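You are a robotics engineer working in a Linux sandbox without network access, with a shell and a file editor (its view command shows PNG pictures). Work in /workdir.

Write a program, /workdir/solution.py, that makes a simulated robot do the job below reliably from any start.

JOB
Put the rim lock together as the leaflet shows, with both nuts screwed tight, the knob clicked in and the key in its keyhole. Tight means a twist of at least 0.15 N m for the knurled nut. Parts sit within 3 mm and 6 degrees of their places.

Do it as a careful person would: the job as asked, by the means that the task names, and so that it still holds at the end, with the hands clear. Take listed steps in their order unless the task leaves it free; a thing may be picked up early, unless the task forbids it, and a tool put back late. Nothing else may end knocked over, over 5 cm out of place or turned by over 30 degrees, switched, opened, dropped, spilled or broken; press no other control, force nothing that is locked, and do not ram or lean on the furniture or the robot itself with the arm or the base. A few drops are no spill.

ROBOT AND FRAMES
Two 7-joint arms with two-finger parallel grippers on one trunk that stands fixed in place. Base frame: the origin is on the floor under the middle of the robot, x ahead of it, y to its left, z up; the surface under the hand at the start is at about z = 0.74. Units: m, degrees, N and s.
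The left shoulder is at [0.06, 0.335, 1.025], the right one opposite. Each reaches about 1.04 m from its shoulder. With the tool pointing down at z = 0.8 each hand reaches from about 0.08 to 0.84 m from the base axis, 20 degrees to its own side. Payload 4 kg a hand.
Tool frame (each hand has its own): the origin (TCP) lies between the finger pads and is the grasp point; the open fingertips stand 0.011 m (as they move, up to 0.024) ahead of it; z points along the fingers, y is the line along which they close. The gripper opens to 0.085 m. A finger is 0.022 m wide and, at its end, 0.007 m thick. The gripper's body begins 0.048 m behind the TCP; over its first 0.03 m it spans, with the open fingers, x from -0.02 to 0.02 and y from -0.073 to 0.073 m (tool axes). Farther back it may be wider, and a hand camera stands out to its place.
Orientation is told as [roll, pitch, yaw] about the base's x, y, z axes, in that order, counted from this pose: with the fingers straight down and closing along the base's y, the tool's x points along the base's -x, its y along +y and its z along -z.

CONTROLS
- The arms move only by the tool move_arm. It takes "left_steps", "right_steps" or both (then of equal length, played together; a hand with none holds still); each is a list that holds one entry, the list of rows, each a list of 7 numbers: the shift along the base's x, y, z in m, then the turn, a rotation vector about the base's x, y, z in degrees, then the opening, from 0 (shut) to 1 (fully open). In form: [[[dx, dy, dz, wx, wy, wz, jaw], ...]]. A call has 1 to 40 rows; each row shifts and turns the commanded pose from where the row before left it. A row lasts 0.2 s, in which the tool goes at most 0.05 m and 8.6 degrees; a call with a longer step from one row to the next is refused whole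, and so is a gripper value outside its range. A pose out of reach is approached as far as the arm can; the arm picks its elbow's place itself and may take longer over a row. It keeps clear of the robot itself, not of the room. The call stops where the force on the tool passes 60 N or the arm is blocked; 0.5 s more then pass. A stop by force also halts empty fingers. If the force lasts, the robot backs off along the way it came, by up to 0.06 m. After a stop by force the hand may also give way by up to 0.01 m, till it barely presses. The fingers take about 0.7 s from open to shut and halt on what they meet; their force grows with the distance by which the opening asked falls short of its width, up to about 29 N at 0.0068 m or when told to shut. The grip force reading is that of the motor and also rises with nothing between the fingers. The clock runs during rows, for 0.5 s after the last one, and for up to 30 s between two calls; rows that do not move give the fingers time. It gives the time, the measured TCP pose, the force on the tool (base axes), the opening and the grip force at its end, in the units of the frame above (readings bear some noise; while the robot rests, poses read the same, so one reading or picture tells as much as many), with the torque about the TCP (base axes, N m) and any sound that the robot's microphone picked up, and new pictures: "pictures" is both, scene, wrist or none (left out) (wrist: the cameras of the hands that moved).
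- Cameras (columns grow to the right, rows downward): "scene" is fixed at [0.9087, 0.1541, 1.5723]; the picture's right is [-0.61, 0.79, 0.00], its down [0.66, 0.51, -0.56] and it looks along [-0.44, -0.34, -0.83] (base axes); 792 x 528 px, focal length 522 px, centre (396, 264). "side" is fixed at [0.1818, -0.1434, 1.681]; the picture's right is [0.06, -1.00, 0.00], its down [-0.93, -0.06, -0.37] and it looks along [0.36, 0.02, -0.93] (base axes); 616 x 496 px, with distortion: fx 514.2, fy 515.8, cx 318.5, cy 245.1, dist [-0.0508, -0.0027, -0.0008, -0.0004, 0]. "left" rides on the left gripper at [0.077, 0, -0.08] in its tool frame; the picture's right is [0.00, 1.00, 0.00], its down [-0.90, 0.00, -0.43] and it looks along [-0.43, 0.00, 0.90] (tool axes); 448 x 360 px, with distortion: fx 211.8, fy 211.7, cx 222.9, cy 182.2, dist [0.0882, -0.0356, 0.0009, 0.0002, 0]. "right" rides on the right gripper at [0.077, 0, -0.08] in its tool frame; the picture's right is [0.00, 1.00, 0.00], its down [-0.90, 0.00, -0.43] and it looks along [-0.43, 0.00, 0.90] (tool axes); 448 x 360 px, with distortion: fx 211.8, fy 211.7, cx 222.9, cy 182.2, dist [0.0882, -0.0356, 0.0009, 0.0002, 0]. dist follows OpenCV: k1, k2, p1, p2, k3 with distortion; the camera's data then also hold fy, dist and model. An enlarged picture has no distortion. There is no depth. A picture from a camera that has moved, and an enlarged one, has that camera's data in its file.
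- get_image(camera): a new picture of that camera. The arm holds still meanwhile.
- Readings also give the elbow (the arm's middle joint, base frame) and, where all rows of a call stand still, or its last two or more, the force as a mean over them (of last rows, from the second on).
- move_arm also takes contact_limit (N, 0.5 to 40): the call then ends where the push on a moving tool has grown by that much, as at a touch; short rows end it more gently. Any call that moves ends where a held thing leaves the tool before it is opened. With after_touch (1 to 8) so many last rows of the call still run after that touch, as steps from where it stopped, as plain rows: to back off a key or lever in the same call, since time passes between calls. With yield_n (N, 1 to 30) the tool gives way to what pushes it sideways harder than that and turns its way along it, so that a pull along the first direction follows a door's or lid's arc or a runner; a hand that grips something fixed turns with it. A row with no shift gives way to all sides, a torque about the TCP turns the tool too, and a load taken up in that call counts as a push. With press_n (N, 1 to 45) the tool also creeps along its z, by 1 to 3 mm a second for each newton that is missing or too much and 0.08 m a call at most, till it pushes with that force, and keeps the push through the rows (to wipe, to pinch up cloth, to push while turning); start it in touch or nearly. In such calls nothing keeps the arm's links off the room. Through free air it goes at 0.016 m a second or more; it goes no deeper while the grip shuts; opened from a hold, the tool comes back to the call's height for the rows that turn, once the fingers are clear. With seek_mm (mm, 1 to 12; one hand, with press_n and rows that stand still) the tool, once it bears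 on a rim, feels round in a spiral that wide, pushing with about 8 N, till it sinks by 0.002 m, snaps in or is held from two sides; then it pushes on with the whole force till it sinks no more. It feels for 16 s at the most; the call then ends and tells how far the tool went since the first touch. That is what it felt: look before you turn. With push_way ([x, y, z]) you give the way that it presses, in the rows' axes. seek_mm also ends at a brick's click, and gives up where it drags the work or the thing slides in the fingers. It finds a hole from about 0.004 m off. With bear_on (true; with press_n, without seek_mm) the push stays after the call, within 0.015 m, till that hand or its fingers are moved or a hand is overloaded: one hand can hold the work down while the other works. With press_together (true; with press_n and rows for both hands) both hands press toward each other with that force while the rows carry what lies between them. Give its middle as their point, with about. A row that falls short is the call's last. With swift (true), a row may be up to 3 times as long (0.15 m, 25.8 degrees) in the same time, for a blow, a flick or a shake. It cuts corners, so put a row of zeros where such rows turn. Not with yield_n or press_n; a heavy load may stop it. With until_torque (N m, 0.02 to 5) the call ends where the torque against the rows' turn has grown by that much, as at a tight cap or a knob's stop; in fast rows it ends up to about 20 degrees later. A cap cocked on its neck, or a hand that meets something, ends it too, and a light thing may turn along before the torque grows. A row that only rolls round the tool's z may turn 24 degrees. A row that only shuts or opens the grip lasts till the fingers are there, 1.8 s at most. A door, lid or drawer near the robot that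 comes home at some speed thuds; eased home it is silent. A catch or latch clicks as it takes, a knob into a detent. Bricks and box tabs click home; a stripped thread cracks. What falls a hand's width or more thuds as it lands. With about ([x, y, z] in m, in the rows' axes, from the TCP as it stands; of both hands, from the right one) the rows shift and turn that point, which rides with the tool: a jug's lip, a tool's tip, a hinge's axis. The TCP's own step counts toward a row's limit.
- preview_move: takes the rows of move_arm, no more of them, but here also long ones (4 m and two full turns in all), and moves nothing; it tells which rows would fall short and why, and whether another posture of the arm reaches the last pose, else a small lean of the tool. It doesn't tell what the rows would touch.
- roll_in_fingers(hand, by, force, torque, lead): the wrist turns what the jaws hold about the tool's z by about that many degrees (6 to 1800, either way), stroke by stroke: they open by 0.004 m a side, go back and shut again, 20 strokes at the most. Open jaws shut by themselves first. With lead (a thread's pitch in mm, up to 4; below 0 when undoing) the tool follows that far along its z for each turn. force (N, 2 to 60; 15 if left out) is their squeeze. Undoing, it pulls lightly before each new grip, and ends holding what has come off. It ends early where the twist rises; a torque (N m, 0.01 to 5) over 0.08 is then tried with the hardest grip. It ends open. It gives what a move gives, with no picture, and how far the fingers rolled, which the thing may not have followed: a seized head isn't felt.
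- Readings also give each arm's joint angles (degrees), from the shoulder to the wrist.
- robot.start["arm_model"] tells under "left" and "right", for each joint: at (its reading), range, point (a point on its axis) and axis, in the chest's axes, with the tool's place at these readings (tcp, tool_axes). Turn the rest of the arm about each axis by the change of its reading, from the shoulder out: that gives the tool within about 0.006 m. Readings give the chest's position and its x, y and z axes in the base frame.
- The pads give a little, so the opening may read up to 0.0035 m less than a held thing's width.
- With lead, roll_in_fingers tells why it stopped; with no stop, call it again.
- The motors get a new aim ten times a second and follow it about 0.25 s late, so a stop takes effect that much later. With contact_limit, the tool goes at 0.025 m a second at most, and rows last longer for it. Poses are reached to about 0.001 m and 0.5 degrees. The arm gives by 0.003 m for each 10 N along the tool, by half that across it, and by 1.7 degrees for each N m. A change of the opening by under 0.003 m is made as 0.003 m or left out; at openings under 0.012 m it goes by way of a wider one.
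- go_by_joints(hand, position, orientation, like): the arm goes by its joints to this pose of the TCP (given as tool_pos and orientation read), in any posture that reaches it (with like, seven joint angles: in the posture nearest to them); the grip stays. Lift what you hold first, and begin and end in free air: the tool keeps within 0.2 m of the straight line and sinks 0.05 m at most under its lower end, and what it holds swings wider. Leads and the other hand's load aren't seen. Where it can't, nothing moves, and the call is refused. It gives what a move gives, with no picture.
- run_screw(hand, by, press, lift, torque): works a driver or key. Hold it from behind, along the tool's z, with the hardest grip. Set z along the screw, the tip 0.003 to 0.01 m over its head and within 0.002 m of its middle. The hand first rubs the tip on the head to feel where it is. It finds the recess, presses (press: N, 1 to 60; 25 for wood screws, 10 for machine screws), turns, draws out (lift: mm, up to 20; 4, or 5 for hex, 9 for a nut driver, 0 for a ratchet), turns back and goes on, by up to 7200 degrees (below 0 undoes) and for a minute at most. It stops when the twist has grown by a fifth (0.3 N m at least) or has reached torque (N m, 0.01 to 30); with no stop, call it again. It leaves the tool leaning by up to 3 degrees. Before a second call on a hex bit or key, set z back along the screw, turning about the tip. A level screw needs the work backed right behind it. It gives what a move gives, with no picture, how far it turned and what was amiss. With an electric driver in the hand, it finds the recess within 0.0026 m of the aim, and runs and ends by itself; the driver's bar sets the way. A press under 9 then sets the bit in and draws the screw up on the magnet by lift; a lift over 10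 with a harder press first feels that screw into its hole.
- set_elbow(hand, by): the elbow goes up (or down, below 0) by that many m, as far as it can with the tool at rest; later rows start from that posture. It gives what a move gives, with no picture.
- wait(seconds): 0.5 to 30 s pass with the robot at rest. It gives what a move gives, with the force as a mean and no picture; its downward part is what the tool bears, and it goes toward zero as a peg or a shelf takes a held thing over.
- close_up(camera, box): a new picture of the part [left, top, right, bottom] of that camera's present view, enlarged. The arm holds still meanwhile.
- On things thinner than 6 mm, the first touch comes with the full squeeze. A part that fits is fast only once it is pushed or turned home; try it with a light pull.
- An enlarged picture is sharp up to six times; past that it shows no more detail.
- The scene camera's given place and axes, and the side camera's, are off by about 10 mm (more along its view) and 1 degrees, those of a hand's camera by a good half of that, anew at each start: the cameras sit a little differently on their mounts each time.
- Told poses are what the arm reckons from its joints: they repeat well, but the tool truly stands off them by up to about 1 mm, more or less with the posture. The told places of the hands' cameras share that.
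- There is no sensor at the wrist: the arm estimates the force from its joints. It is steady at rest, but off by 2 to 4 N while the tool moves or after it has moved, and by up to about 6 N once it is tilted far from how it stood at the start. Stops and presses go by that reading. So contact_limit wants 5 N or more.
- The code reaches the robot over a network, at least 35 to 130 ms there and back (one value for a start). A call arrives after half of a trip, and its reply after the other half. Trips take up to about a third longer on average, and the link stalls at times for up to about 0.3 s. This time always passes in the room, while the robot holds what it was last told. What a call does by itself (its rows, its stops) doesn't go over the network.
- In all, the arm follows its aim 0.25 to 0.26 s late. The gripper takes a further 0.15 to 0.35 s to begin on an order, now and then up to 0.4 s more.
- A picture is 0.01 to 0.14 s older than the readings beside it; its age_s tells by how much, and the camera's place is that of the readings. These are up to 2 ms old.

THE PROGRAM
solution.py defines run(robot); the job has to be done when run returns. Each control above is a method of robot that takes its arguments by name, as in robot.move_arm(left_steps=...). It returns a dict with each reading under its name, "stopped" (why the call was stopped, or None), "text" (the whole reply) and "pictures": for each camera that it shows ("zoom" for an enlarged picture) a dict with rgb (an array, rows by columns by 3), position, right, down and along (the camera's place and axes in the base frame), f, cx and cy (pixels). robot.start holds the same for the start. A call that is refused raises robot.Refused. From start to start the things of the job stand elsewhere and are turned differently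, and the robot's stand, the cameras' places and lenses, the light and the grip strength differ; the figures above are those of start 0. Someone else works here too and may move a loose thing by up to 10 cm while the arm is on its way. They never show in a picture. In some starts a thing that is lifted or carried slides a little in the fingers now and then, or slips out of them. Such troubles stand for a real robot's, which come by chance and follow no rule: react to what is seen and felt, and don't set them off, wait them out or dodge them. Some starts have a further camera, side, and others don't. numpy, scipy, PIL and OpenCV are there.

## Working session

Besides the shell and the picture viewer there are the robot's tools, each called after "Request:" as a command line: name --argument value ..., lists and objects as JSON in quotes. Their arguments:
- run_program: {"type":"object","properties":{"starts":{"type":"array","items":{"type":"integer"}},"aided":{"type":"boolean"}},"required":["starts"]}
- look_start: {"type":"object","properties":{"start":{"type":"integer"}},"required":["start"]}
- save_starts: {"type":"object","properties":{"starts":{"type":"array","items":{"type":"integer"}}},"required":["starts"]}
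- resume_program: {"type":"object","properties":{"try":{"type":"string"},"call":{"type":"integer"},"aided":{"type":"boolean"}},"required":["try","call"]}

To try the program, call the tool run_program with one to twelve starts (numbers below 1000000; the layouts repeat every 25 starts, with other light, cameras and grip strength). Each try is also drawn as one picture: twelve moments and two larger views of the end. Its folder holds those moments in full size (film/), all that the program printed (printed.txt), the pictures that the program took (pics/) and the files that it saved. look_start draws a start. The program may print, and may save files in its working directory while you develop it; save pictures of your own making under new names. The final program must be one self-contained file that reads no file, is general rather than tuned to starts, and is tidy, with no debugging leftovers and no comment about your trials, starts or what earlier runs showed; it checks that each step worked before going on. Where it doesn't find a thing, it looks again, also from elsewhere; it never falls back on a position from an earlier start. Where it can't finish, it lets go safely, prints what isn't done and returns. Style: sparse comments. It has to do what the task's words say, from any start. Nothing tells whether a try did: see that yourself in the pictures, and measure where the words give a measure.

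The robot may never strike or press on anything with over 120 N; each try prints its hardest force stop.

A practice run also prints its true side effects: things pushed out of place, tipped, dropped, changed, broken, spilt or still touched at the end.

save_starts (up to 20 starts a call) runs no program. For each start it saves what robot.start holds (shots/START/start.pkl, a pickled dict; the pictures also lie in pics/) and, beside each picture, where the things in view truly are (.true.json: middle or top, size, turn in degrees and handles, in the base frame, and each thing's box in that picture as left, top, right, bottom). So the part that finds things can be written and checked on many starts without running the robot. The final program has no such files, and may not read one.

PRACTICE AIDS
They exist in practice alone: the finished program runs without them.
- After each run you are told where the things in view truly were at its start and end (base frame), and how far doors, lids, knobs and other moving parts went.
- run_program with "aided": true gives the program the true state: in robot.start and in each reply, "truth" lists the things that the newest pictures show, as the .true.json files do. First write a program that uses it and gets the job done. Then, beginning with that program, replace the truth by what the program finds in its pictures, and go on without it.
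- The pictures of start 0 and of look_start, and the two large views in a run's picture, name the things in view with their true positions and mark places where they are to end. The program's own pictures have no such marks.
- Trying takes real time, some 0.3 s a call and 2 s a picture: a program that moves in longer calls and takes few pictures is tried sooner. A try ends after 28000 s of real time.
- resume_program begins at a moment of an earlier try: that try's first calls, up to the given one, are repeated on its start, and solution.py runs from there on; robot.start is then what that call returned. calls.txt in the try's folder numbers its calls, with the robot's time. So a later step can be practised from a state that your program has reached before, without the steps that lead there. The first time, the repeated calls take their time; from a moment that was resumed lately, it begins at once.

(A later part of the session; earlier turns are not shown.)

```bash
cd /workdir; cat src/f_arm.py src/g_terrain.py src/h_bench.py; cat tmp/main.py devhook.py dev.py build
```

```text
# The arms.

DOWNWARD = np.diag([-1., 1., -1.])
STROKE, REACH = 85.3, 0.726


class Arm:
    def __init__(self, robot, side):
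        self.robot, self.side, self.sign = robot, side, 1 if side == 'right' else -1
        start = robot.start
        model = start['arm_model'][side]
        chest = pose(start['chest position'], np.array(start['chest axes']).T)
        joints = apply(chest, [*model['point'], model['tcp']])
        self.shoulder = np.r_[joints[0, :2], joints[1, 2]]
        self.upper, self.fore, self.hand = np.linalg.norm(np.diff(joints[1::2], axis=0), axis=1)
        self.read(start)
        self.aim, self.jaw = self.T, 1
        self.home = pose([0.33, -0.55 * self.sign, 1.08], turn(UP, 90 * self.sign) @ DOWNWARD)
        self.lens = start['pictures'][side]
        axes = Rotation.from_matrix(np.array([self.lens[k] for k in ('right', 'down', 'along')]).T)
        self.camera = inv(self.T) @ pose(self.lens['position'], axes.as_matrix())

    def read(self, reply):
        self.T = pose(reply[self.side + '_tool_pos'],
                      Rotation.from_euler('xyz', reply[self.side + '_orientation'], degrees=True).as_matrix() @ DOWNWARD)
        self.width = reply[self.side + '_grip_width'] / MM
        self.force = np.array(reply[self.side + '_ft_force'])
        self.reply = reply

    def wrist(self, T):
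        return T[..., :3, 3] - self.hand * T[..., :3, 2] - self.shoulder

    def joints(self, T):
        """The elbow-up joint angles for one or many tool poses."""
        w = self.wrist(T)
        r, d = np.hypot(w[..., 0], w[..., 1]), np.linalg.norm(w, axis=-1)
        bend = np.arccos(np.clip((d ** 2 - self.upper ** 2 - self.fore ** 2) / (2 * self.upper * self.fore), -1, 1))
        lift = np.arctan2(r, w[..., 2]) - np.arctan2(self.fore * np.sin(bend), self.upper + self.fore * np.cos(bend))
        azimuth = np.arctan2(w[..., 1], w[..., 0])
        M = Rotation.from_euler('ZY', np.stack([azimuth, lift + bend], -1)).inv().as_matrix() @ T[..., :3, :3]
        return np.degrees(np.stack([
            self.sign * azimuth, lift, 0 * lift, bend, -self.sign * np.arctan2(M[..., 1, 2], M[..., 0, 2]),
            np.arccos(np.clip(M[..., 2, 2], -1, 1)), -self.sign * np.arctan2(-M[..., 2, 1], M[..., 2, 0])], -1))

    def tool(self, q):
        def rotation(axes, *angles):
            return Rotation.from_euler(axes, np.stack(angles, -1), degrees=True).as_matrix()
        upper = rotation('ZY', self.sign * q[0], q[1])
        fore = rotation('ZY', self.sign * q[0], q[1] + q[3])
        R = fore @ rotation('ZYZ', -self.sign * q[4], q[5], 180 - self.sign * q[6])
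        return pose(self.shoulder + self.upper * upper[:, 2] + self.fore * fore[:, 2] + self.hand * R[:, 2], R)

    def strain(self, T):
        """Zero for an easy posture, infinite for one out of reach."""
        q, d = np.abs(self.joints(T)), np.linalg.norm(self.wrist(T), axis=-1)
        able = ((d < REACH) & (q[..., 0] < 110) & (q[..., 3] < 138) & (q[..., 4] < 120) & (q[..., 5] > 12)
                & (q[..., 5] < 112) & (q[..., 6] < 163))
        cost = (np.maximum(d - 0.67, 0) / 0.05) ** 2 + np.maximum(q[..., 6] - 135, 0) / 40 + (q[..., 4] / 90) ** 2
        return np.where(able, cost + np.maximum(28 - q[..., 5], 0) / 16, np.inf)

    def raised(self, T, by):
        """The pose lifted, and drawn in if the arm would fall short."""
        T = pose(UP * by) @ T
        w = self.wrist(T)
        spare = np.sqrt(max(REACH ** 2 - w[2] ** 2, 0)) - np.hypot(*w[:2]) - 1e-4
        return pose(min(spare, 0) * unit(w * [1, 1, 0])) @ T

    def rows(self, rows, **options):
        steps = {self.side + '_steps': [[[*map(float, row), float(self.jaw)] for row in rows]]}
        self.read(self.robot.move_arm(**steps, pictures='none', **options))
        return self.reply['stopped']

    def move(self, T, step=20, **options):
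        """Goes in a straight line, step mm a row; returns why it stopped early, if it did."""
        shift = T[:3, 3] - self.aim[:3, 3]
        spin = Rotation.from_matrix(T[:3, :3] @ self.aim[:3, :3].T).as_rotvec(degrees=True)
        n = int(np.ceil(max(np.linalg.norm(shift) / (step * MM), np.linalg.norm(spin) / 6, 1)))
        for first in range(0, n, 40):
            stopped = self.rows([np.r_[shift, spin] / n] * min(40, n - first), **options)
            if stopped:
                self.aim = pose(self.T[:3, 3], T[:3, :3] if np.linalg.norm(spin) < 1 else self.T[:3, :3])
                return stopped
        self.aim = T
        return None

    def swing_to(self, T):
        orientation = Rotation.from_matrix(T[:3, :3] @ DOWNWARD).as_euler('xyz', degrees=True)
        self.read(self.robot.go_by_joints(hand=self.side, position=T[:3, 3].tolist(), orientation=orientation.tolist(),
                                          like=self.joints(T).tolist()))
        self.aim = self.T if self.reply['stopped'] else T
        return self.reply['stopped']

    def open(self, width):
        self.jaw = np.clip(width / STROKE, 0, 1)
        self.rows([np.zeros(6)])

    def vantages(self, target, distances, tilts):
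        """Reachable poses from which the camera sees target clear of the fingers, with their costs and sight lines."""
        grid = np.array(list(itertools.product(distances, tilts, range(0, 360, 30), range(0, 360, 20), (5, 15))))
        distance, tilt, azimuth, yaw, aside = grid[(grid[:, 1] > 0) | (grid[:, 2] == 0)].T
        sight = Rotation.from_euler('ZYZ', np.c_[azimuth, tilt, yaw], degrees=True).as_matrix() @ DOWNWARD
        T = np.tile(np.eye(4), (len(sight), 1, 1))
        T[:, :3, :3] = sight @ Rotation.from_euler('y', aside[:, None], degrees=True).as_matrix()
        T[:, :3, 3] = target - distance[:, None] * sight[:, :, 2] - T[:, :3, :3] @ self.camera[:3, 3]
        cost = self.strain(T) + np.abs(self.joints(T) - self.joints(self.T)).max(1) / 150
        ok = np.isfinite(cost)
        return T[ok], cost[ok], sight[ok, :, 2]

    def photo(self, points, zoom):
        """A view of these points, joined from as many enlarged pictures as it takes."""
        lens = self.lens
        size = np.array(lens['rgb'].shape[1::-1])
        K = np.array([[lens['f'], 0, lens['cx']], [0, lens.get('fy', lens['f']), lens['cy']], [0, 0, 1]])
        seen = apply(inv(self.T @ self.camera), points)
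        seen = np.clip(seen / np.maximum(seen[:, 2:], 0.01), -1.1, 1.1)
        uv = cv2.projectPoints(seen, np.zeros(3), np.zeros(3), K, np.array(lens.get('dist', np.zeros(5))))[0][:, 0]
        half = size / zoom / 2
        spans = []
        for lo, hi, h, full in zip(uv.min(0), uv.max(0), half, size):
            lo, hi = np.clip([lo, hi], 0, full)
            n = max(1, int(np.ceil((hi - lo - 0.2 * h) / (1.8 * h))))
            spans.append(np.clip(np.linspace(lo + h, hi - h, n) if n > 1 else [(lo + hi) / 2], h, full - h))
        self.read(self.robot.wait(seconds=0.5))
        tiles = [self.robot.close_up(camera=self.side, box=np.r_[c - half, c + half].tolist())['pictures']['zoom']
                 for c in itertools.product(*spans)]
        return View(join(tiles), self.T, self.camera, self.width)


# Keeping the hands off things.

class Terrain:
    """The height of everything on the bench, on a 1 mm grid: as it is, and widened by each margin."""
    ORIGIN, SHAPE, MARGINS = np.array([0, -0.9]), (1300, 1800), (0, 2, 5, 9)

    def __init__(self, bodies, bench):
        top = np.full(self.SHAPE, bench, np.float32)
        faces = []
        for model, T in bodies:
            for f in model.faces:
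                f = apply(T, f)
                faces += zip(f[..., 2].max(1), np.rint((f[..., :2] - self.ORIGIN)[..., ::-1] / MM).astype(np.int32))
        for z, outline in sorted(faces, key=lambda f: f[0]):
            cv2.fillPoly(top, [outline], z)
        self.tops = [cv2.dilate(top, np.ones((2 * m + 1,) * 2)) for m in self.MARGINS]

    def gaps(self, points, margin=-1):
        i, j = np.clip(np.rint((points[:, :2] - self.ORIGIN) / MM), 0, np.array(self.SHAPE) - 1).astype(int).T
        return points[:, 2] - self.tops[margin][i, j]

    def airy(self, T, points, gap=10 * MM):
        return self.gaps(apply(T, points)).min() > gap

    def crowding(self, T, width):
        """Zero for a hand with room around its fingers, infinite for one that touches something."""
        fingers, body = hand_points(round(width))
        if self.gaps(apply(T, body), 2).min() > 3 * MM:
            fingers = apply(T, fingers)
            for margin, cost in ((3, 0), (2, 0.2), (1, 0.7), (0, 2)):
                if self.gaps(fingers, margin).min() > 0.3 * MM:
                    return cost + 0.7 * (not self.airy(T, body))
        return np.inf


class Trouble(Exception):
    pass


class Bench:
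    """What is known of the bench, and the arms that look at it."""

    def __init__(self, robot):
        self.robot = robot
        self.arms = [Arm(robot, 'left'), Arm(robot, 'right')]
        self.case, self.case_shape = None, case_shape()
        self.terrain = Terrain([], 0.93)

    def park(self, arm):
        if np.linalg.norm(arm.T[:3, 3] - arm.home[:3, 3]) > 0.02:
            self.swing(arm, arm.home)

    def travel(self, arm, T, load=np.zeros((0, 3))):
        self.park(self.arms[arm is self.arms[0]])
        return self.swing(arm, T, load)

    def swing(self, arm, T, load=np.zeros((0, 3))):
        """Up, across and down, no higher than it takes to clear everything."""
        points = np.concatenate([*hand_points(round(arm.width)), load])[::3]
        for level in np.arange(min(arm.aim[2, 3], T[2, 3]), 1.15, 0.012):
            a, b = (arm.raised(X, level - X[2, 3]) if level > X[2, 3] else X for X in (arm.aim, T))
            qa, qb = arm.joints(a), arm.joints(b)
            path = np.linspace(qa, qb, int(np.abs((qb - qa) * [4, 4, 0, 3, 2, 2, 1]).max() / 6) + 2)
            if all(self.terrain.airy(arm.tool(q), points, 14 * MM) for q in path):
                break
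        stopped = a is not arm.aim and arm.move(a)
        return stopped or arm.swing_to(b) or (b is not T and arm.move(T))

    def go_to_see(self, arm, poses, costs):
        points = np.concatenate(hand_points(round(arm.width)))
        for k in np.argsort(costs):
            if np.isfinite(costs[k]) and self.terrain.airy(poses[k], points, 15 * MM):
                self.travel(arm, poses[k])
                return True
        return False

    def overlook(self, target, height, half, zoom):
        """A view from above of the square around target, by the arm that gets it most easily."""
        options = []
        for arm in self.arms:
            poses, costs, lines = arm.vantages(target, [height], (0, 10, 20, 30, 40))
            costs += np.degrees(np.arccos(np.minimum(-lines[:, 2], 1))) / 10
            options.append((costs.min(initial=np.inf), arm, poses, costs))
        for _, arm, poses, costs in sorted(options, key=lambda o: o[0]):
            if self.go_to_see(arm, poses, costs):
                return arm.photo(target + ring(circle(0, 0, half), 0), zoom)
        return None

    def find_case(self):
        for x, y in (0.62, -0.04), (0.6, 0.2), (0.6, -0.28), (0.42, 0.1), (0.42, -0.15), (0.78, 0):
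            target = np.array([x, y, 0.74])
            view = self.overlook(target, 0.42, 0.22, 2.5)
            if view:
                chart = Chart([view], target - 0.25, target + 0.25, 2 * MM)
                fits = [fit(self.case_shape, T @ at(yaw=yaw), [view], (3, 3, 5, 1, 1, 1.5))
                        for _, T in chart.matches(self.case_shape, np.eye(3), [0.74], 4, count=220) for yaw in (0, 180)]
                T, score = max(fits, key=lambda f: f[1])
                print('case',np.round([f[1] for f in fits],2),T[:3,3],heading(T))  # dev
                if score > 0.5:
                    return T
        raise Trouble('the lock case was not found')

    def calibrate(self, arm, doubt):
        """Finds where the camera truly sits on the hand, from the case as seen in unlike postures."""
        model = self.case_shape
        corners = np.array(list(itertools.product(*zip(model.lo, model.hi))))
        seen, turns = [], []

        def misfit(x):
            errors = [x[:3] / (6 * MM), x[3:6] / 0.012, x[6:8] / doubt, (x[8] + self.case[2, 3] - 0.74) / MM,
                      (self.case @ twist(x[6:]))[2, :2] / 0.002]
            for tool, points in seen:
                error = apply(inv(tool @ arm.camera @ twist(x[:6])) @ self.case @ twist(x[6:]), corners) - points
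                error -= 0.6 * unit(points) * (error * unit(points)).sum(1, keepdims=True)
                errors.append(error.ravel() / (0.6 * MM))
            return np.hstack(errors)

        for distance in (0.3, 0.22) * 4:
            poses, costs, _ = arm.vantages(apply(self.case, model.centre), [distance], (0, 15, 30, 42))
            if turns:
                costs -= np.min([(R.inv() * Rotation.from_matrix(poses[:, :3, :3])).magnitude()
                                 + 2 * np.linalg.norm(poses[:, :3, 2] - R.as_matrix()[:, 2], axis=1)
                                 for R in turns], 0) * 2
            if not self.go_to_see(arm, poses, costs):
                continue
            turns.append(Rotation.from_matrix(arm.T[:3, :3]))
            view = arm.photo(apply(self.case, corners), 3)
            near = self.case[:3, 3] + np.array([[-0.12], [0.12]])
            matches = Chart([view], *near, MM).matches(model, np.eye(3), self.case[2, 3] + np.arange(-8, 9, 4) * MM, 1,
                                                       heading(self.case) + np.arange(-2, 3), 220)
            T, score = fit(model, matches[0][1], [view], (1.5, 1.5, 3, 0.8, 0.8, 0.7), rounds=4, most=500)
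            print(' cal',arm.side,round(score,2),T[:3,3]*1e3,round(heading(T),2),round(lean(T),2),arm.joints(arm.T).round(),round(lean(arm.T)))  # dev
            DUMP(('cal',arm.side),view,arm)  # dev
            if score > 0.45:
                seen.append((view.tool, apply(inv(view.T) @ T, corners)))
            if len(seen) == 5:
                best = least_squares(misfit, np.zeros(12), loss='soft_l1', x_scale=1e-3)
                print(' mount',best.x*np.tile(np.repeat([1e3,57.3],3),2),best.fun[11:].reshape(5,-1).std(1))  # dev
                arm.camera, self.case = arm.camera @ twist(best.x[:6]), self.case @ twist(best.x[6:])
                return
        raise Trouble('the lock case could not be seen well enough')


def run(robot):
    b=Bench(robot)
    for a in b.arms:a.swing_to(a.home)
    b.case=b.find_case()
    stairs=Model([box(WOOD,-500,500,-400,100,0,85)]+[box(WOOD,-500,700,100+z*.5,600,0,z+25) for z in range(0,300,25)],spacing=50)
    b.terrain=Terrain([(stairs,b.case)],.74)
    for a,doubt in zip(sorted(b.arms,key=lambda a:np.linalg.norm(a.shoulder-b.case[:3,3])),(.01,.001)):b.calibrate(a,doubt)
    print(b.case,a.reply['clock'])
    for u,v in ((-190,-150),(-190,60),(0,60),(0,-150),(190,-150),(190,60),(0,220)):
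        view=b.overlook(apply(b.case,np.array([u,v,0])*MM),.37,.17,4)
        if view:DUMP(('survey',),view,case=b.case);print(u,v,apply(inv(b.case),view.eye),view.size)
    print(robot.wait(seconds=.5)['clock'])
import pickle as _pk
np.set_printoptions(precision=3,suppress=True,linewidth=200)
_N=[0]
def DUMP(tag,view,arm=None,**extra):
    _N[0]+=1
    _pk.dump(dict(tag=tag,png=cv2.imencode('.png',view.rgb)[1],f=view.f,c=view.c,tool=view.tool,camera=inv(view.tool)@view.T,width=view.width,**extra),open('v%03d.pkl'%_N[0],'wb'))
    return _N[0]
import numpy as np, cv2, pickle, sys, glob, json
np.set_printoptions(precision=3,suppress=True,linewidth=160)
exec(open('/workdir/src/a_geom.py').read())
from tools import montage
def camT(p):
    return pose(p['position'],Rotation.from_matrix(np.array([p['right'],p['down'],p['along']]).T).as_matrix())
def ortho_grid(p,delta,frame,box,z,s=6,grid=5,gamma=1.0,axes=(0,1,2)):
    u0,u1,v0,v1=box
    U,V=np.meshgrid(np.arange(u0,u1,1/s),np.arange(v1,v0,-1/s))
    P=np.zeros(U.shape+(3,));P[...,axes[0]]=U;P[...,axes[1]]=V;P[...,axes[2]]=z
    c=apply(inv(camT(p)@delta)@frame,P*MM)
    x=(p['f']*c[...,0]/c[...,2]+p['cx']).astype('f4');y=(p['f']*c[...,1]/c[...,2]+p['cy']).astype('f4')
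    im=cv2.remap(p['rgb'],x,y,cv2.INTER_CUBIC)
    im=(255*(im/255.)**gamma).astype('u1');ov=im.copy()
    for u in range(int(np.ceil(u0/grid))*grid,int(u1),grid):
        cv2.line(ov,(int((u-u0)*s),0),(int((u-u0)*s),im.shape[0]),(255,0,0) if u%(2*grid)==0 else (0,160,255))
    for v in range(int(np.ceil(v0/grid))*grid,int(v1),grid):
        cv2.line(ov,(0,int((v1-v)*s)),(im.shape[1],int((v1-v)*s)),(255,0,0) if v%(2*grid)==0 else (0,160,255))
    im=cv2.addWeighted(im,0.7,ov,0.3,0)
    for u in range(int(np.ceil(u0/grid/2))*grid*2,int(u1),grid*2):cv2.putText(im,str(u),(int((u-u0)*s)-8,12),0,0.4,(255,0,0))
    for v in range(int(np.ceil(v0/grid/2))*grid*2,int(v1),grid*2):cv2.putText(im,str(v),(0,int((v1-v)*s)+4),0,0.4,(255,0,0))
    return im
import re
for f in sorted(glob.glob('/workdir/src/[b-y]_*.py')):exec(compile(open(f).read(),f,'exec'))
def draw(view,bodies,others=(),k=1,col=(255,0,0)):
    im=cv2.resize(view.rgb,None,fx=k,fy=k,interpolation=cv2.INTER_CUBIC).copy()
    for m,T in bodies:
        i=m.outline(apply(inv(T),view.eye));p=apply(T,m.points[i])
        p=p[view.inside(view.project(p)[0])]
        if not len(p):continue
        p=p[in_sight([*bodies,*others],view.eye,p)]
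        for u,v in np.rint((view.project(p)[0]+0.5)*k-0.5).astype(int):im[v,u]=col
    return im
class Param:
    def __init__(s,src):
        s.src=src;s.x=np.array([float(v) for v in re.findall(r'~(-?[\d.]+)',src)]);s.x0=s.x.copy()
    def text(s,x=None,fmt='%r'):
        it=iter(s.x if x is None else x)
        return re.sub(r'~(-?[\d.]+)',lambda m:fmt%float(next(it)),s.src)
    def model(s,x=None):
        g=dict(globals());exec(s.text(x,'(%r)'),g);return Model(g['S'])
def bundle(items,mount,iters=6,shape=True,jit=0.3,reach=2,free_mount=True,verbose=True,widths=None):
    """items: dict(P,T,views,prior,others,held). Joint shape, pose, mount and per-view jitter."""
    views=list({id(v):v for it in items for v in it['views']}.values());vi={id(v):i for i,v in enumerate(views)}
    for v in views:
        if not hasattr(v,'jit'):v.jit=np.zeros(3)
    for it in items:it.setdefault('tot',np.zeros(6))
    for k in range(iters):
        for v in views:v.T=pose(v.jit)@v.told@mount
        prior=[np.r_[[6e-3]*3,[0.012]*3]*(1 if free_mount else 1e-5),np.full(3*len(views),jit*MM)];bias=[untwist(mount)*free_mount,np.concatenate([v.jit for v in views])]
        n=6+3*len(views)
        for it in items:
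            it['o']=n;n+=6+len(it['P'].x)
            prior+=[np.array(it['prior'])*np.repeat([MM,np.pi/180],3),np.full(len(it['P'].x),1.5 if shape else 1e-5)];bias+=[it['tot'],(it['P'].x-it['P'].x0)*shape]
        TR=[];JS=[];own=[]
        for it in items:
            P=it['P'];m=it['m']=P.model();dE=[]
            if shape:
              for j in range(len(P.x)):
                x=P.x.copy();x[j]+=0.01;dE.append((P.model(x).edges[:,:2]-m.edges[:,:2])/0.01)
            for v in it['views']:
                F=v.tool if it.get('held') else np.eye(4);T=F@it['T']
                t=v.trace(m,T,it.get('others',()),reach*MM,900)
                if not t:continue
                J=np.zeros((len(t.index),n));J[:,:6]=-t.jacobian(v.T[:3,:3],v.eye);i=6+3*vi[id(v)];J[:,i:i+3]=-t.push*(not it.get('held'))
                o=it['o'];J[:,o:o+6]=t.jacobian(F[:3,:3],apply(T,m.centre))
                e,f=m.edge[t.index],m.frac[t.index][:,None]
                for j,d in enumerate(dE):J[:,o+6+j]=((d[e,0]*(1-f)+d[e,1]*f)*(t.push@T[:3,:3])).sum(1)
                TR.append(t);JS.append(J);own.append(it)
        w=widths[k] if widths else max(1.2,5*0.65**k)
        x,H=solve(TR,JS,np.zeros(n),np.concatenate(prior),np.concatenate(bias),(w,w,w))
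        mount=mount@twist(x[:6])
        for i,v in enumerate(views):v.jit=v.jit+x[6+3*i:9+3*i]
        sd=np.sqrt(np.diag(np.linalg.inv(H)))
        for it in items:
            o=it['o'];c=pose(apply(it['T'],it['m'].centre));it['T']=c@twist(x[o:o+6])@inv(c)@it['T'];it['tot']+=x[o:o+6]
            it['P'].x=it['P'].x+x[o+6:o+6+len(it['P'].x)];it['sd']=sd[o+6:o+6+len(it['P'].x)]
            it['score']=np.mean([t.match(J@x,1.3*t.tolerance)[1].mean() for t,J,w_ in zip(TR,JS,own) if w_ is it])
    for v in views:v.T=pose(v.jit)@v.told@mount
    for it in items:it['m']=it['P'].model()
    if verbose:
        print('mount',untwist(mount)*np.repeat([1e3,57.3],3),'jit',np.std([v.jit for v in views],0)*1e3)
        for it in items:
            print('#',it.get('name'),'score %.2f'%it['score'],it['T'][:3,3]*1e3,'yaw %.2f lean %.2f'%(heading(it['T']),lean(it['T'])),'weak',np.flatnonzero(it['sd']>0.3))
            if shape:print(it['P'].text(fmt='~%.1f'))
    return mount

def load(f):
    d=pickle.load(open(f,'rb'));v=View(dict(rgb=cv2.imdecode(d['png'],1),f=d['f'],cx=d['c'][0],cy=d['c'][1]),d['tool'],d['camera'],d['width']);v.d=d;v.tag=d['tag'];return v
def loadrun(r,kind=None):
    F=sorted(glob.glob(f'/workdir/runs/{r}*/v*.pkl'))
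    return [load(f) for f in F if kind is None or pickle.load(open(f,'rb'))['tag'][0]==kind]
def mosaic(V,C,box,z=0,s=1.6,grid=50):
    u0,u1,v0,v1=box
    U,W=np.meshgrid(np.arange(u0,u1,1/s),np.arange(v1,v0,-1/s))
    P=apply(C,np.dstack([U,W,0*U+z])*MM);best=np.full(U.shape,9.);im=np.zeros(U.shape+(3,),'u1')
    for v in V:
        uv,_=v.project(P);d=np.where(v.inside(uv),np.linalg.norm((P-v.eye)[...,:2],axis=-1),9)
        im[d<best]=sample(v.rgb,uv[...,0],uv[...,1])[d<best];best=np.minimum(best,d)
    if grid:
      for u in range(int(np.ceil(u0/grid))*grid,u1,grid):cv2.line(im,(int((u-u0)*s),0),(int((u-u0)*s),9999),(255,0,0));cv2.putText(im,str(u),(int((u-u0)*s),12),0,.45,(255,0,0))
      for v in range(int(np.ceil(v0/grid))*grid,v1,grid):cv2.line(im,(0,int((v1-v)*s)),(9999,int((v1-v)*s)),(255,0,0));cv2.putText(im,str(v),(0,int((v1-v)*s)),0,.45,(255,0,0))
    return im
#!/bin/bash
# ./build [extra dev files]: joins src into solution.py
cd /workdir; cat src/[a-y]_*.py "$@" > solution.py; python3 -m py_compile solution.py && wc -l solution.py
```

Request:
run_program --starts '[0,1,2,3,4,5,6,7,9,10,11]'

```text
start 0: the program ran to its end; ended at 162 s after 129 calls; force stops 0; side effects: none; picture: runs/011_start0/film.png
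truly, at the start (base frame, m): latch bolt middle [0.448, -0.353, 0.747], turned 67.0 degrees; latch spring middle [0.717, -0.184, 0.745], turned 94.0 degrees; follower middle [0.512, -0.215, 0.75], turned -131.0 degrees; dead bolt middle [0.42, -0.192, 0.747], turned -15.0 degrees; brass lever middle [0.569, 0.051, 0.759], turned -90.0 degrees; blued lever middle [0.607, 0.051, 0.759], turned -90.0 degrees; lock cover middle [0.429, 0.002, 0.747], turned -94.0 degrees; door key middle [0.633, -0.333, 0.784], turned -90.0 degrees; knurled nut middle [0.492, -0.121, 0.746], turned -84.0 degrees; knurled nut middle [0.731, -0.323, 0.746], turned 116.0 degrees; door knob middle [0.745, 0.007, 0.755], turned -20.0 degrees; door board middle [0.562, 0.22, 0.781], turned -90.0 degrees; door board middle [0.602, 0.22, 0.781], turned -90.0 degrees; oak peg middle [0.47, 0.183, 0.767], turned -90.0 degrees; oak peg middle [0.47, 0.221, 0.767], turned -90.0 degrees; door board middle [0.642, 0.22, 0.781], turned -90.0 degrees
truly, at the end (base frame, m): latch bolt middle [0.448, -0.353, 0.747], turned 67.0 degrees; latch spring middle [0.717, -0.184, 0.745], turned 94.0 degrees; follower middle [0.512, -0.215, 0.75], turned -131.0 degrees; dead bolt middle [0.42, -0.192, 0.747], turned -15.0 degrees; brass lever middle [0.569, 0.051, 0.759], turned -90.0 degrees; blued lever middle [0.607, 0.051, 0.759], turned -90.0 degrees; lock cover middle [0.429, 0.002, 0.747], turned -94.0 degrees; door key middle [0.633, -0.333, 0.784], turned -90.0 degrees; knurled nut middle [0.492, -0.121, 0.746], turned -84.0 degrees; knurled nut middle [0.731, -0.323, 0.746], turned 116.0 degrees; door knob middle [0.745, 0.007, 0.755], turned -20.0 degrees; lock leaflet middle [0.911, -0.152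, 0.873], turned -94.0 degrees; door stile middle [0.427, 0.54, 0.76], turned -90.0 degrees; door stile middle [0.487, 0.54, 0.76], turned -90.0 degrees; door board middle [0.682, 0.22, 0.781], turned -90.0 degrees; door board middle [0.642, 0.22, 0.781], turned -90.0 degrees
case [0.64 0.41 0.31 0.28 0.32 0.28 0.33 0.3 ] [ 0.604 -0.136  0.736] -89.66968435569207
 cal right 0.72 [ 604.903 -135.671  735.421] -89.9 0.61 [20. 40.  0. 62. -0. 78. 10.] 180
 cal right 0.7 [ 608.6   -139.95   733.933] -89.96 0.26 [  -6.   56.    0.   61.  -40.   77. -129.] 140
 cal right 0.74 [ 612.377 -142.005  739.282] -89.55 0.2 [  58.   72.    0.   37.   45.  105. -143.] 124
 cal right 0.67 [ 606.677 -144.714  736.294] -90.03 0.54 [42. 35.  0. 99. 52. 46. 71.] 143
 cal right 0.67 [ 602.979 -135.097  738.602] -89.6 0.2 [-25.  53.   0.  84. -54.  77. 122.] 124
 mount [ 2.83   2.259 -3.716  0.028  0.268  0.296  4.267  2.755  4.345 -0.162 -0.601 -0.299] [0.208 0.145 0.267 0.14  0.228]
 cal left 0.64 [ 607.489 -140.949  736.783] -89.89 0.38 [ 28.  46.   0.  54. -17.  76.  15.] 163
 cal left 0.57 [ 606.931 -139.596  736.771] -89.91 0.33 [ 60.  52.   0.  65.  44.  54. 135.] 142
 cal left 0.69 [ 604.879 -143.164  739.087] -89.75 0.24 [  7.  64.   0.  49. -50.  83. 162.] 129
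 cal left 0.66 [ 606.369 -141.499  737.432] -89.76 0.22 [ 39.  54.   0.  49.   5.  67. 100.] 168
 cal left 0.62 [ 610.007 -138.931  739.301] -89.73 0.19 [ 76.  58.   0.  67.  58.  73. -90.] 126
 mount [ 0.296  2.631 -2.371  0.016  0.03   0.244  0.054 -0.583  0.344  0.049  0.008 -0.026] [0.25  0.128 0.139 0.324 0.237]
[[ 0.     1.     0.001  0.606]
 [-1.     0.     0.    -0.14 ]
 [ 0.    -0.001  1.     0.74 ]
 [ 0.     0.     0.     1.   ]] 125.7
-190 -150 [-0.19  -0.151  0.37 ] [808 814]
-190 60 [-0.191  0.06   0.37 ] [812 818]
0 60 [0.   0.06 0.37] [811 819]
0 -150 [ 0.   -0.15  0.37] [869 775]
190 -150 [ 0.19  -0.151  0.37 ] [806 818]
190 60 [0.189 0.06  0.369] [808 821]
0 220 [0.    0.155 0.365] [803 799]
161.5

start 1: the program ran to its end; ended at 169 s after 140 calls; force stops 0; side effects: none; picture: runs/011_start1/film.png
truly, at the start (base frame, m): latch bolt middle [0.534, -0.148, 0.747], turned 55.0 degrees; latch spring middle [0.789, 0.268, 0.745], turned -91.0 degrees; follower middle [0.53, 0.164, 0.75], turned 10.0 degrees; dead bolt middle [0.468, 0.259, 0.747], turned 84.0 degrees; brass lever middle [0.62, 0.2, 0.759], turned -90.0 degrees; blued lever middle [0.658, 0.2, 0.759], turned -90.0 degrees; lock cover middle [0.509, 0.029, 0.747], turned -115.0 degrees; door key middle [0.683, -0.184, 0.784], turned -90.0 degrees; knurled nut middle [0.773, 0.062, 0.746], turned 105.0 degrees; knurled nut middle [0.799, -0.018, 0.746], turned -24.0 degrees; door knob middle [0.642, -0.089, 0.755], turned 129.0 degrees; oak peg middle [0.52, 0.333, 0.767], turned -90.0 degrees; oak peg middle [0.52, 0.371, 0.767], turned -90.0 degrees; oak peg middle [0.52, 0.409, 0.767], turned -90.0 degrees; door board middle [0.612, 0.37, 0.781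], turned -90.0 degrees; door board middle [0.652, 0.37, 0.781], turned -90.0 degrees
truly, at the end (base frame, m): latch bolt middle [0.534, -0.148, 0.747], turned 55.0 degrees; latch spring middle [0.789, 0.268, 0.745], turned -91.0 degrees; follower middle [0.53, 0.164, 0.75], turned 10.0 degrees; dead bolt middle [0.468, 0.259, 0.747], turned 84.0 degrees; brass lever middle [0.62, 0.2, 0.759], turned -90.0 degrees; blued lever middle [0.658, 0.2, 0.759], turned -90.0 degrees; lock cover middle [0.509, 0.029, 0.747], turned -115.0 degrees; door key middle [0.683, -0.184, 0.784], turned -90.0 degrees; knurled nut middle [0.773, 0.062, 0.746], turned 105.0 degrees; knurled nut middle [0.799, -0.018, 0.746], turned -24.0 degrees; door knob middle [0.642, -0.089, 0.755], turned 129.0 degrees; lock leaflet middle [0.956, 0.059, 0.873], turned -91.0 degrees; door stile middle [0.477, 0.69, 0.76], turned -90.0 degrees; oak peg middle [0.52, 0.409, 0.767], turned -90.0 degrees; oak peg middle [0.52, 0.371, 0.767], turned -90.0 degrees; door stile middle [0.537, 0.69, 0.76], turned -90.0 degrees
case [0.66 0.43 0.31 0.3  0.3  0.25 0.29 0.32] [0.656 0.015 0.743] -90.09400143503672
 cal left 0.69 [663.621  10.085 744.57 ] -90.01 0.3 [ 12.  47.   0.  55. -21.  76. -30.] 159
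 cal left 0.62 [649.004   9.338 739.942] -89.91 0.43 [46. 47.  0. 72. 43. 59. 81.] 143
 cal left 0.68 [651.099  12.902 744.215] -89.59 0.16 [ -8.  69.   0.  41. -50.  94. 149.] 126
 cal left 0.73 [652.289   4.81  745.053] -89.72 0.24 [ 18.  39.   0.  85. -12.  41.  81.] 162
 cal left 0.65 [659.332   3.768 745.833] -89.56 0.31 [ 63.  72.   0.  35.  50.  97. -84.] 126
 mount [-4.188  4.28   6.871  0.244  0.038  0.267  5.703  0.386 -2.655 -0.649 -0.682  0.093] [0.4   0.134 0.338 0.1   0.573]
 cal right 0.72 [656.864  14.518 741.928] -90.47 0.96 [ 19.  44.   0.  55. -15.  78.   3.] 165
 cal right 0.62 [654.988   6.551 743.588] -90.44 0.8 [ 51.  60.   0.  46.  40.  75. 126.] 142
 cal right 0.68 [652.278   7.394 739.355] -89.81 0.59 [ -6.  69.   0.  41. -50.  92. 149.] 126
 cal right 0.7 [651.878   8.37  740.954] -90.06 1.13 [26. 45.  0. 67.  2. 55. 94.] 167
 cal right 0.72 [658.093  14.846 738.875] -89.74 0.5 [ 64.  68.   0.  40.  48.  92. -65.] 129
 mount [ 4.212 -3.066  1.019 -0.75   0.1   -0.014 -0.149 -0.086 -0.173 -0.09  -0.009 -0.137] [0.463 0.307 0.197 0.327 0.211]
[[-0.002  1.     0.001  0.657]
 [-1.    -0.002  0.     0.01 ]
 [ 0.    -0.001  1.     0.74 ]
 [ 0.     0.     0.     1.   ]] 124.1
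-190 -150 [-0.19  -0.151  0.37 ] [815 824]
-190 60 [-0.189  0.06   0.37 ] [871 779]
0 60 [-0.001  0.059  0.37 ] [809 815]
0 -150 [-0.   -0.15  0.37] [868 780]
190 -150 [ 0.19 -0.15  0.37] [809 816]
190 60 [0.19 0.06 0.37] [880 762]
0 220 [0.033 0.164 0.364] [809 806]
169.3

start 2: the program ran to its end; ended at 170 s after 145 calls; force stops 0; side effects: none; picture: runs/011_start2/film.png
truly, at the start (base frame, m): latch bolt middle [0.391, -0.195, 0.747], turned -26.0 degrees; latch spring middle [0.524, 0.005, 0.753], turned -169.0 degrees; follower middle [0.661, -0.185, 0.75], turned -144.0 degrees; dead bolt middle [0.399, -0.301, 0.747], turned -31.0 degrees; brass lever middle [0.519, 0.051, 0.759], turned -90.0 degrees; blued lever middle [0.557, 0.051, 0.759], turned -90.0 degrees; lock cover middle [0.401, 0.049, 0.747], turned 124.0 degrees; door key middle [0.583, -0.333, 0.784], turned -90.0 degrees; knurled nut middle [0.497, -0.232, 0.746], turned 135.0 degrees; knurled nut middle [0.657, -0.337, 0.746], turned 2.0 degrees; door knob middle [0.662, -0.079, 0.755], turned -131.0 degrees; oak peg middle [0.42, 0.183, 0.767], turned -90.0 degrees; door board middle [0.512, 0.22, 0.781], turned -90.0 degrees; door board middle [0.552, 0.22, 0.781], turned -90.0 degrees; oak peg middle [0.42, 0.221, 0.767], turned -90.0 degrees; door board middle [0.592, 0.22, 0.781], turned -90.0 degrees
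truly, at the end (base frame, m): latch bolt middle [0.391, -0.195, 0.747], turned -26.0 degrees; latch spring middle [0.524, 0.005, 0.753], turned -169.0 degrees; follower middle [0.661, -0.185, 0.75], turned -144.0 degrees; dead bolt middle [0.399, -0.301, 0.747], turned -31.0 degrees; brass lever middle [0.519, 0.051, 0.759], turned -90.0 degrees; blued lever middle [0.557, 0.051, 0.759], turned -90.0 degrees; lock cover middle [0.401, 0.049, 0.747], turned 124.0 degrees; door key middle [0.583, -0.333, 0.784], turned -90.0 degrees; knurled nut middle [0.497, -0.232, 0.746], turned 135.0 degrees; knurled nut middle [0.657, -0.337, 0.746], turned 2.0 degrees; door knob middle [0.662, -0.079, 0.755], turned -131.0 degrees; lock leaflet middle [0.843, -0.148, 0.873], turned -93.0 degrees; door stile middle [0.377, 0.54, 0.76], turned -90.0 degrees; door stile middle [0.437, 0.54, 0.76], turned -90.0 degrees; oak peg middle [0.42, 0.259, 0.767], turned -90.0 degrees
case [0.46 0.46 0.46 0.46 0.32 0.28 0.3  0.27] [ 0.555 -0.137  0.742] 89.94708577631665
case [0.32 0.25 0.24 0.19 0.26 0.18 0.22 0.26] [0.579 0.247 0.739] 89.69035622296514
case [0.66 0.4  0.47 0.66 0.29 0.29 0.25 0.18] [ 0.564 -0.134  0.754] -90.01539606214756
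 cal right 0.73 [ 563.521 -137.051  754.58 ] -90.1 0.41 [ 13.  29.   0.  80. -10.  67.  -0.] 170
 cal right 0.66 [ 543.427 -139.277  748.788] -90.25 0.22 [ 49.  38.   0.  93.  48.  56. 110.] 142
 cal right 0.69 [ 552.197 -148.589  752.937] -89.85 0.43 [-23.  56.   0.  72. -47.  88. 152.] 124
 cal right 0.74 [ 552.229 -134.986  755.058] -90.12 0.28 [ 20.  50.   0.  55.   0.  85. 109.] 170
 cal right 0.67 [ 558.645 -155.009  746.147] -90.33 0.32 [ -9.  37.   0.  77. -37.  77. -88.] 143
 mount [  1.996   0.824  16.159   0.026   0.356   0.052   5.598  -6.431 -14.454   0.086  -0.725  -0.025] [0.132 0.211 0.178 0.261 0.162]
 cal left 0.69 [ 559.04  -137.015  750.025] -89.84 0.06 [ 30.  39.   0.  67. -17.  69.  14.] 163
 cal left 0.58 [ 550.908 -140.279  748.393] -89.85 0.21 [ 64.  49.   0.  72.  46.  54. 128.] 142
 cal left 0.63 [ 555.586 -136.636  750.021] -89.83 0.34 [ 35.  29.   0.  92. -19.  37. 131.] 154
 cal left 0.72 [ 555.129 -143.393  749.119] -89.98 0.27 [57. 61.  0. 38. 25. 91. 22.] 154
 cal left 0.65 [ 557.737 -133.481  748.361] -89.81 0.05 [ 22.  34.   0.  88. -45.  51. -65.] 143
 mount [-0.575 -4.399  9.285 -0.057  0.233 -0.161  0.272  0.712  0.646 -0.043 -0.057  0.444] [0.127 0.135 0.274 0.241 0.221]
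[[ 0.007  1.     0.001  0.558]
 [-1.     0.007  0.002 -0.14 ]
 [ 0.002 -0.001  1.     0.74 ]
 [ 0.     0.     0.     1.   ]] 127.7
-190 -150 [-0.189 -0.15   0.37 ] [871 773]
-190 60 [-0.189  0.06   0.37 ] [811 819]
0 60 [0.001 0.059 0.37 ] [813 819]
0 -150 [ 0.   -0.15  0.37] [871 773]
190 -150 [ 0.191 -0.15   0.37 ] [807 821]
190 60 [0.191 0.06  0.37 ] [872 773]
0 220 [0.001 0.22  0.37 ] [810 817]
169.9

start 3: the program ran to its end; ended at 171 s after 140 calls; force stops 0; side effects: none; picture: runs/011_start3/film.png
truly, at the start (base frame, m): latch bolt middle [0.521, 0.022, 0.747], turned 84.0 degrees; latch spring middle [0.729, 0.237, 0.745], turned 0.0 degrees; follower middle [0.742, 0.038, 0.75], turned 133.0 degrees; dead bolt middle [0.514, -0.215, 0.747], turned 170.0 degrees; brass lever middle [0.57, 0.2, 0.759], turned -90.0 degrees; blued lever middle [0.608, 0.2, 0.759], turned -90.0 degrees; lock cover middle [0.438, 0.205, 0.747], turned 42.0 degrees; door key middle [0.633, -0.184, 0.784], turned -90.0 degrees; knurled nut middle [0.429, -0.095, 0.746], turned -41.0 degrees; knurled nut middle [0.66, -0.107, 0.754], turned 17.0 degrees; door knob middle [0.738, 0.172, 0.755], turned 54.0 degrees; oak peg middle [0.47, 0.333, 0.767], turned -90.0 degrees; oak peg middle [0.47, 0.371, 0.767], turned -90.0 degrees; door board middle [0.562, 0.37, 0.781], turned -90.0 degrees; oak peg middle [0.47, 0.409, 0.767], turned -90.0 degrees; door board middle [0.602, 0.37, 0.781], turned -90.0 degrees
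truly, at the end (base frame, m): latch bolt middle [0.521, 0.022, 0.747], turned 84.0 degrees; latch spring middle [0.729, 0.237, 0.745], turned 0.0 degrees; follower middle [0.742, 0.038, 0.75], turned 133.0 degrees; dead bolt middle [0.514, -0.215, 0.747], turned 170.0 degrees; brass lever middle [0.57, 0.2, 0.759], turned -90.0 degrees; blued lever middle [0.608, 0.2, 0.759], turned -90.0 degrees; lock cover middle [0.438, 0.205, 0.747], turned 42.0 degrees; door key middle [0.633, -0.184, 0.784], turned -90.0 degrees; knurled nut middle [0.429, -0.095, 0.746], turned -41.0 degrees; knurled nut middle [0.66, -0.107, 0.754], turned 17.0 degrees; door knob middle [0.738, 0.172, 0.755], turned 54.0 degrees; lock leaflet middle [0.904, 0.029, 0.873], turned -98.0 degrees; door stile middle [0.427, 0.69, 0.76], turned -90.0 degrees; oak peg middle [0.47, 0.409, 0.767], turned -90.0 degrees; door stile middle [0.487, 0.69, 0.76], turned -90.0 degrees; oak peg middle [0.47, 0.371, 0.767], turned -90.0 degrees
case [0.67 0.43 0.3  0.25 0.21 0.17 0.25 0.25] [0.598 0.002 0.731] -90.28857717424115
 cal left 0.75 [606.566  13.085 736.233] -89.86 0.61 [ 18.  44.   0.  60. -17.  75. -55.] 164
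 cal left 0.66 [610.339   5.839 738.171] -89.96 0.58 [52. 41.  0. 88. 48. 54. 49.] 143
 cal left 0.74 [610.538   5.4   741.004] -90.32 0.51 [-10.  58.   0.  73. -55.  79. 148.] 124
 cal left 0.8 [611.433   8.488 736.973] -89.99 0.6 [27. 54.  0. 51. -4. 79. 54.] 175
 cal left 0.73 [607.787  14.395 739.843] -90.25 0.6 [  73.   56.    0.   80.   58.   75. -136.] 123
 mount [ 4.884  0.027 -1.414 -0.528 -0.143 -0.093 -7.479  9.106  8.231  0.03   0.337  0.298] [0.254 0.15  0.161 0.233 0.352]
 cal right 0.72 [597.977  19.437 736.128] -90.08 0.25 [ 19.  46.   0.  55. -17.  78. -57.] 163
 cal right 0.72 [616.323   0.438 739.936] -90.19 0.76 [52. 43.  0. 83. 46. 56. 52.] 143
 cal right 0.73 [609.917   9.624 726.744] -90.51 0.84 [ -8.  58.   0.  71. -55.  79. 146.] 124
 cal right 0.79 [604.345  -0.214 732.749] -90.15 0.77 [28. 56.  0. 45. -4. 82. 52.] 175
 cal right 0.76 [606.158  10.913 726.966] -90.29 0.96 [  73.   57.    0.   75.   57.   77. -132.] 123
 mount [  0.845  -3.557 -10.516   0.731  -0.078  -0.225  -0.724  -0.362   0.693   0.052   0.015  -0.062] [0.362 0.12  0.263 0.279 0.259]
[[-0.001  1.    -0.001  0.607]
 [-1.    -0.001  0.001  0.01 ]
 [ 0.001  0.001  1.     0.74 ]
 [ 0.     0.     0.     1.   ]] 128.6
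-190 -150 [-0.19 -0.15  0.37] [813 821]
-190 60 [-0.19  0.06  0.37] [814 823]
0 60 [0.    0.06  0.371] [813 821]
0 -150 [ 0.   -0.15  0.37] [876 766]
190 -150 [ 0.19  -0.149  0.37 ] [810 826]
190 60 [0.191 0.061 0.37 ] [865 785]
0 220 [0.032 0.165 0.364] [801 797]
171.3

start 4: the program ran to its end; ended at 163 s after 139 calls; force stops 0; side effects: none; picture: runs/011_start4/film.png
truly, at the start (base frame, m): latch bolt middle [0.415, -0.294, 0.747], turned 161.0 degrees; latch spring middle [0.602, 0.167, 0.745], turned -47.0 degrees; follower middle [0.606, 0.046, 0.759], turned 104.0 degrees; dead bolt middle [0.672, -0.282, 0.747], turned 69.0 degrees; brass lever middle [0.519, 0.101, 0.759], turned -90.0 degrees; blued lever middle [0.557, 0.101, 0.759], turned -90.0 degrees; lock cover middle [0.404, 0.0, 0.747], turned 170.0 degrees; door key middle [0.583, -0.283, 0.784], turned -90.0 degrees; knurled nut middle [0.441, -0.143, 0.746], turned -109.0 degrees; knurled nut middle [0.446, -0.219, 0.746], turned 69.0 degrees; door knob middle [0.689, -0.073, 0.755], turned 43.0 degrees; oak peg middle [0.42, 0.233, 0.767], turned -90.0 degrees; door board middle [0.512, 0.27, 0.781], turned -90.0 degrees; oak peg middle [0.42, 0.271, 0.767], turned -90.0 degrees; door board middle [0.552, 0.27, 0.781], turned -90.0 degrees; oak peg middle [0.42, 0.309, 0.767], turned -90.0 degrees
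truly, at the end (base frame, m): latch bolt middle [0.415, -0.294, 0.747], turned 161.0 degrees; latch spring middle [0.602, 0.167, 0.745], turned -47.0 degrees; follower middle [0.606, 0.046, 0.759], turned 104.0 degrees; dead bolt middle [0.672, -0.282, 0.747], turned 69.0 degrees; brass lever middle [0.519, 0.101, 0.759], turned -90.0 degrees; blued lever middle [0.557, 0.101, 0.759], turned -90.0 degrees; lock cover middle [0.404, 0.0, 0.747], turned 170.0 degrees; door key middle [0.583, -0.283, 0.784], turned -90.0 degrees; knurled nut middle [0.441, -0.143, 0.746], turned -109.0 degrees; knurled nut middle [0.446, -0.219, 0.746], turned 69.0 degrees; door knob middle [0.689, -0.073, 0.755], turned 43.0 degrees; lock leaflet middle [0.835, 0.004, 0.873], turned -89.0 degrees; door stile middle [0.377, 0.59, 0.76], turned -90.0 degrees; door stile middle [0.437, 0.59, 0.76], turned -90.0 degrees; oak peg middle [0.42, 0.309, 0.767], turned -90.0 degrees; oak peg middle [0.42, 0.271, 0.767], turned -90.0 degrees
case [0.65 0.45 0.44 0.65 0.32 0.27 0.29 0.28] [ 0.561 -0.088  0.746] -90.07408317366887
 cal right 0.74 [561.441 -86.34  745.14 ] -89.78 0.54 [31. 40.  0. 59.  6. 89.  8.] 170
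 cal right 0.66 [552.414 -94.731 742.425] -89.7 0.33 [  4.  29.   0. 109. -61.  37. -95.] 142
 cal right 0.7 [554.911 -88.232 746.976] -90.07 0.42 [  66.   69.    0.   44.   45.  104. -129.] 123
 cal right 0.72 [556.128 -92.    746.682] -89.99 0.25 [  36.   54.    0.   50.   11.   86. -138.] 165
 cal right 0.66 [561.082 -91.623 746.121] -90.14 0.13 [-14.  62.   0.  56. -44.  96.  99.] 126
 mount [ 0.465  0.334  6.898 -0.221 -0.278  0.095  1.937 -3.803 -5.871 -0.01  -0.641  0.013] [0.285 0.135 0.212 0.221 0.265]
 cal left 0.64 [547.916 -88.797 739.491] -90.19 0.54 [ 27.  43.   0.  60. -17.  73. -64.] 164
 cal left 0.54 [565.306 -89.256 743.15 ] -90.36 0.74 [61. 47.  0. 74. 42. 65. 49.] 143
 cal left 0.67 [565.441 -89.121 735.133] -89.41 0.39 [ -1.  52.   0.  86. -61.  70. 151.] 124
 cal left 0.63 [564.932 -92.097 739.362] -89.88 0.31 [ 30.  47.   0.  67. -15.  59. 129.] 165
 cal left 0.64 [551.624 -84.807 733.081] -89.41 0.36 [  79.   64.    0.   57.   52.   88. -126.] 123
 mount [ 3.494 -3.786 -3.692  0.276  0.526  0.422 -0.197 -0.078 -0.304  0.056 -0.009 -0.069] [0.493 0.22  0.158 0.388 0.313]
[[-0.002  1.    -0.     0.557]
 [-1.    -0.002  0.    -0.09 ]
 [ 0.     0.     1.     0.74 ]
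 [ 0.     0.     0.     1.   ]] 125.1
-190 -150 [-0.19 -0.15  0.37] [810 817]
-190 60 [-0.19  0.06  0.37] [807 819]
0 60 [-0.001  0.06   0.37 ] [806 818]
0 -150 [ 0.001 -0.15   0.37 ] [867 781]
190 -150 [ 0.19 -0.15  0.37] [808 814]
190 60 [0.19 0.06 0.37] [872 773]
0 220 [-0.     0.219  0.37 ] [811 819]
162.9

start 5: the program ran to its end; ended at 162 s after 139 calls; force stops 0; side effects: none; picture: runs/011_start5/film.png
truly, at the start (base frame, m): latch bolt middle [0.376, -0.252, 0.747], turned 138.0 degrees; latch spring middle [0.521, -0.111, 0.753], turned -129.0 degrees; follower middle [0.641, 0.072, 0.748], turned -88.0 degrees; dead bolt middle [0.378, -0.105, 0.747], turned -81.0 degrees; brass lever middle [0.519, 0.201, 0.759], turned -90.0 degrees; blued lever middle [0.557, 0.201, 0.759], turned -90.0 degrees; lock cover middle [0.404, 0.22, 0.747], turned -141.0 degrees; door key middle [0.583, -0.183, 0.784], turned -90.0 degrees; knurled nut middle [0.456, -0.096, 0.746], turned -50.0 degrees; knurled nut middle [0.612, 0.143, 0.754], turned -49.0 degrees; door knob middle [0.5, 0.031, 0.787], turned -100.0 degrees; oak peg middle [0.42, 0.333, 0.767], turned -90.0 degrees; door board middle [0.512, 0.37, 0.781], turned -90.0 degrees; oak peg middle [0.42, 0.371, 0.767], turned -90.0 degrees; door board middle [0.552, 0.37, 0.781], turned -90.0 degrees; oak peg middle [0.42, 0.409, 0.767], turned -90.0 degrees
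truly, at the end (base frame, m): latch bolt middle [0.376, -0.252, 0.747], turned 138.0 degrees; latch spring middle [0.521, -0.111, 0.753], turned -129.0 degrees; follower middle [0.641, 0.072, 0.748], turned -88.0 degrees; dead bolt middle [0.378, -0.105, 0.747], turned -81.0 degrees; brass lever middle [0.519, 0.201, 0.759], turned -90.0 degrees; blued lever middle [0.557, 0.201, 0.759], turned -90.0 degrees; lock cover middle [0.404, 0.22, 0.747], turned -141.0 degrees; door key middle [0.583, -0.183, 0.784], turned -90.0 degrees; knurled nut middle [0.456, -0.096, 0.746], turned -50.0 degrees; knurled nut middle [0.612, 0.143, 0.754], turned -49.0 degrees; door knob middle [0.5, 0.031, 0.787], turned -100.0 degrees; lock leaflet middle [0.789, 0.113, 0.873], turned -86.0 degrees; setting plate middle [0.494, -0.65, 0.761], turned -90.0 degrees; drum clamp plate middle [0.494, -0.702, 0.762], turned -90.0 degrees; door board middle [0.632, 0.37, 0.781], turned -90.0 degrees; door board middle [0.592, 0.37, 0.781], turned -90.0 degrees
case [0.64 0.32 0.32 0.3  0.27 0.23 0.26 0.24] [0.549 0.007 0.732] -89.75113378944697
 cal left 0.78 [562.652   6.308 736.717] -89.75 0.62 [ 11.  48.   0.  58. -25.  84. -66.] 153
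 cal left 0.58 [553.249  15.623 736.452] -89.63 0.18 [54. 55.  0. 57. 33. 86. 58.] 143
 cal left 0.72 [550.948   8.792 736.184] -90.16 0.26 [-11.  53.   0.  85. -55.  76. 155.] 124
 cal left 0.73 [554.3    15.594 735.898] -89.98 0.46 [ 24.  60.   0.  41. -10.  90. 137.] 165
 cal left 0.7 [565.073  10.749 741.408] -89.82 0.56 [ 73.  39.   0. 100.  56.  61. 163.] 134
 mount [-4.476  1.086 -3.58  -0.168 -0.349 -0.18  -3.599  8.648  8.119  0.172 -0.316 -0.089] [0.341 0.176 0.157 0.186 0.116]
 cal right 0.73 [546.819  12.794 734.025] -89.7 0.56 [ 18.  48.   0.  52. -20.  85.  -8.] 159
 cal right 0.6 [566.723   9.482 736.947] -89.92 0.61 [ 58.  52.   0.  66.  41.  71. 114.] 142
 cal right 0.41 [551.735   9.537 734.9  ] -89.44 0.35 [ 72.  61.   0.  54.  45.  91. -77.] 129
 cal right 0.69 [561.744  19.539 735.767] -90.1 0.33 [   8.   50.    0.   72.  -45.   65. -134.] 140
 cal right 0.64 [557.441  20.399 733.181] -89.73 0.28 [  36.   22.    0.  100.    2.   37. -120.] 159
 cal right 0.73 [556.339   1.615 734.204] -89.85 0.48 [41. 57.  0. 43. 11. 90. 48.] 165
 mount [ -1.426  -1.793 -10.581   0.29    0.211   0.398  -0.498  -1.506   0.681  -0.126   0.014  -0.207] [0.267 0.147 0.145 0.359 0.176]
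[[-0.001  1.     0.001  0.556]
 [-1.    -0.001  0.     0.011]
 [ 0.    -0.001  1.     0.74 ]
 [ 0.     0.     0.     1.   ]] 126.8
-190 -150 [-0.19 -0.15  0.37] [867 780]
-190 60 [-0.19   0.059  0.37 ] [872 774]
0 60 [0.   0.06 0.37] [871 773]
0 -150 [-0.    -0.151  0.37 ] [869 773]
190 -150 [ 0.191 -0.15   0.37 ] [811 819]
190 60 [0.19  0.059 0.37 ] [811 819]
0 220 [-0.     0.219  0.37 ] [810 817]
162.3

start 6: the program ran to its end; ended at 150 s after 133 calls; force stops 0; side effects: none; picture: runs/011_start6/film.png
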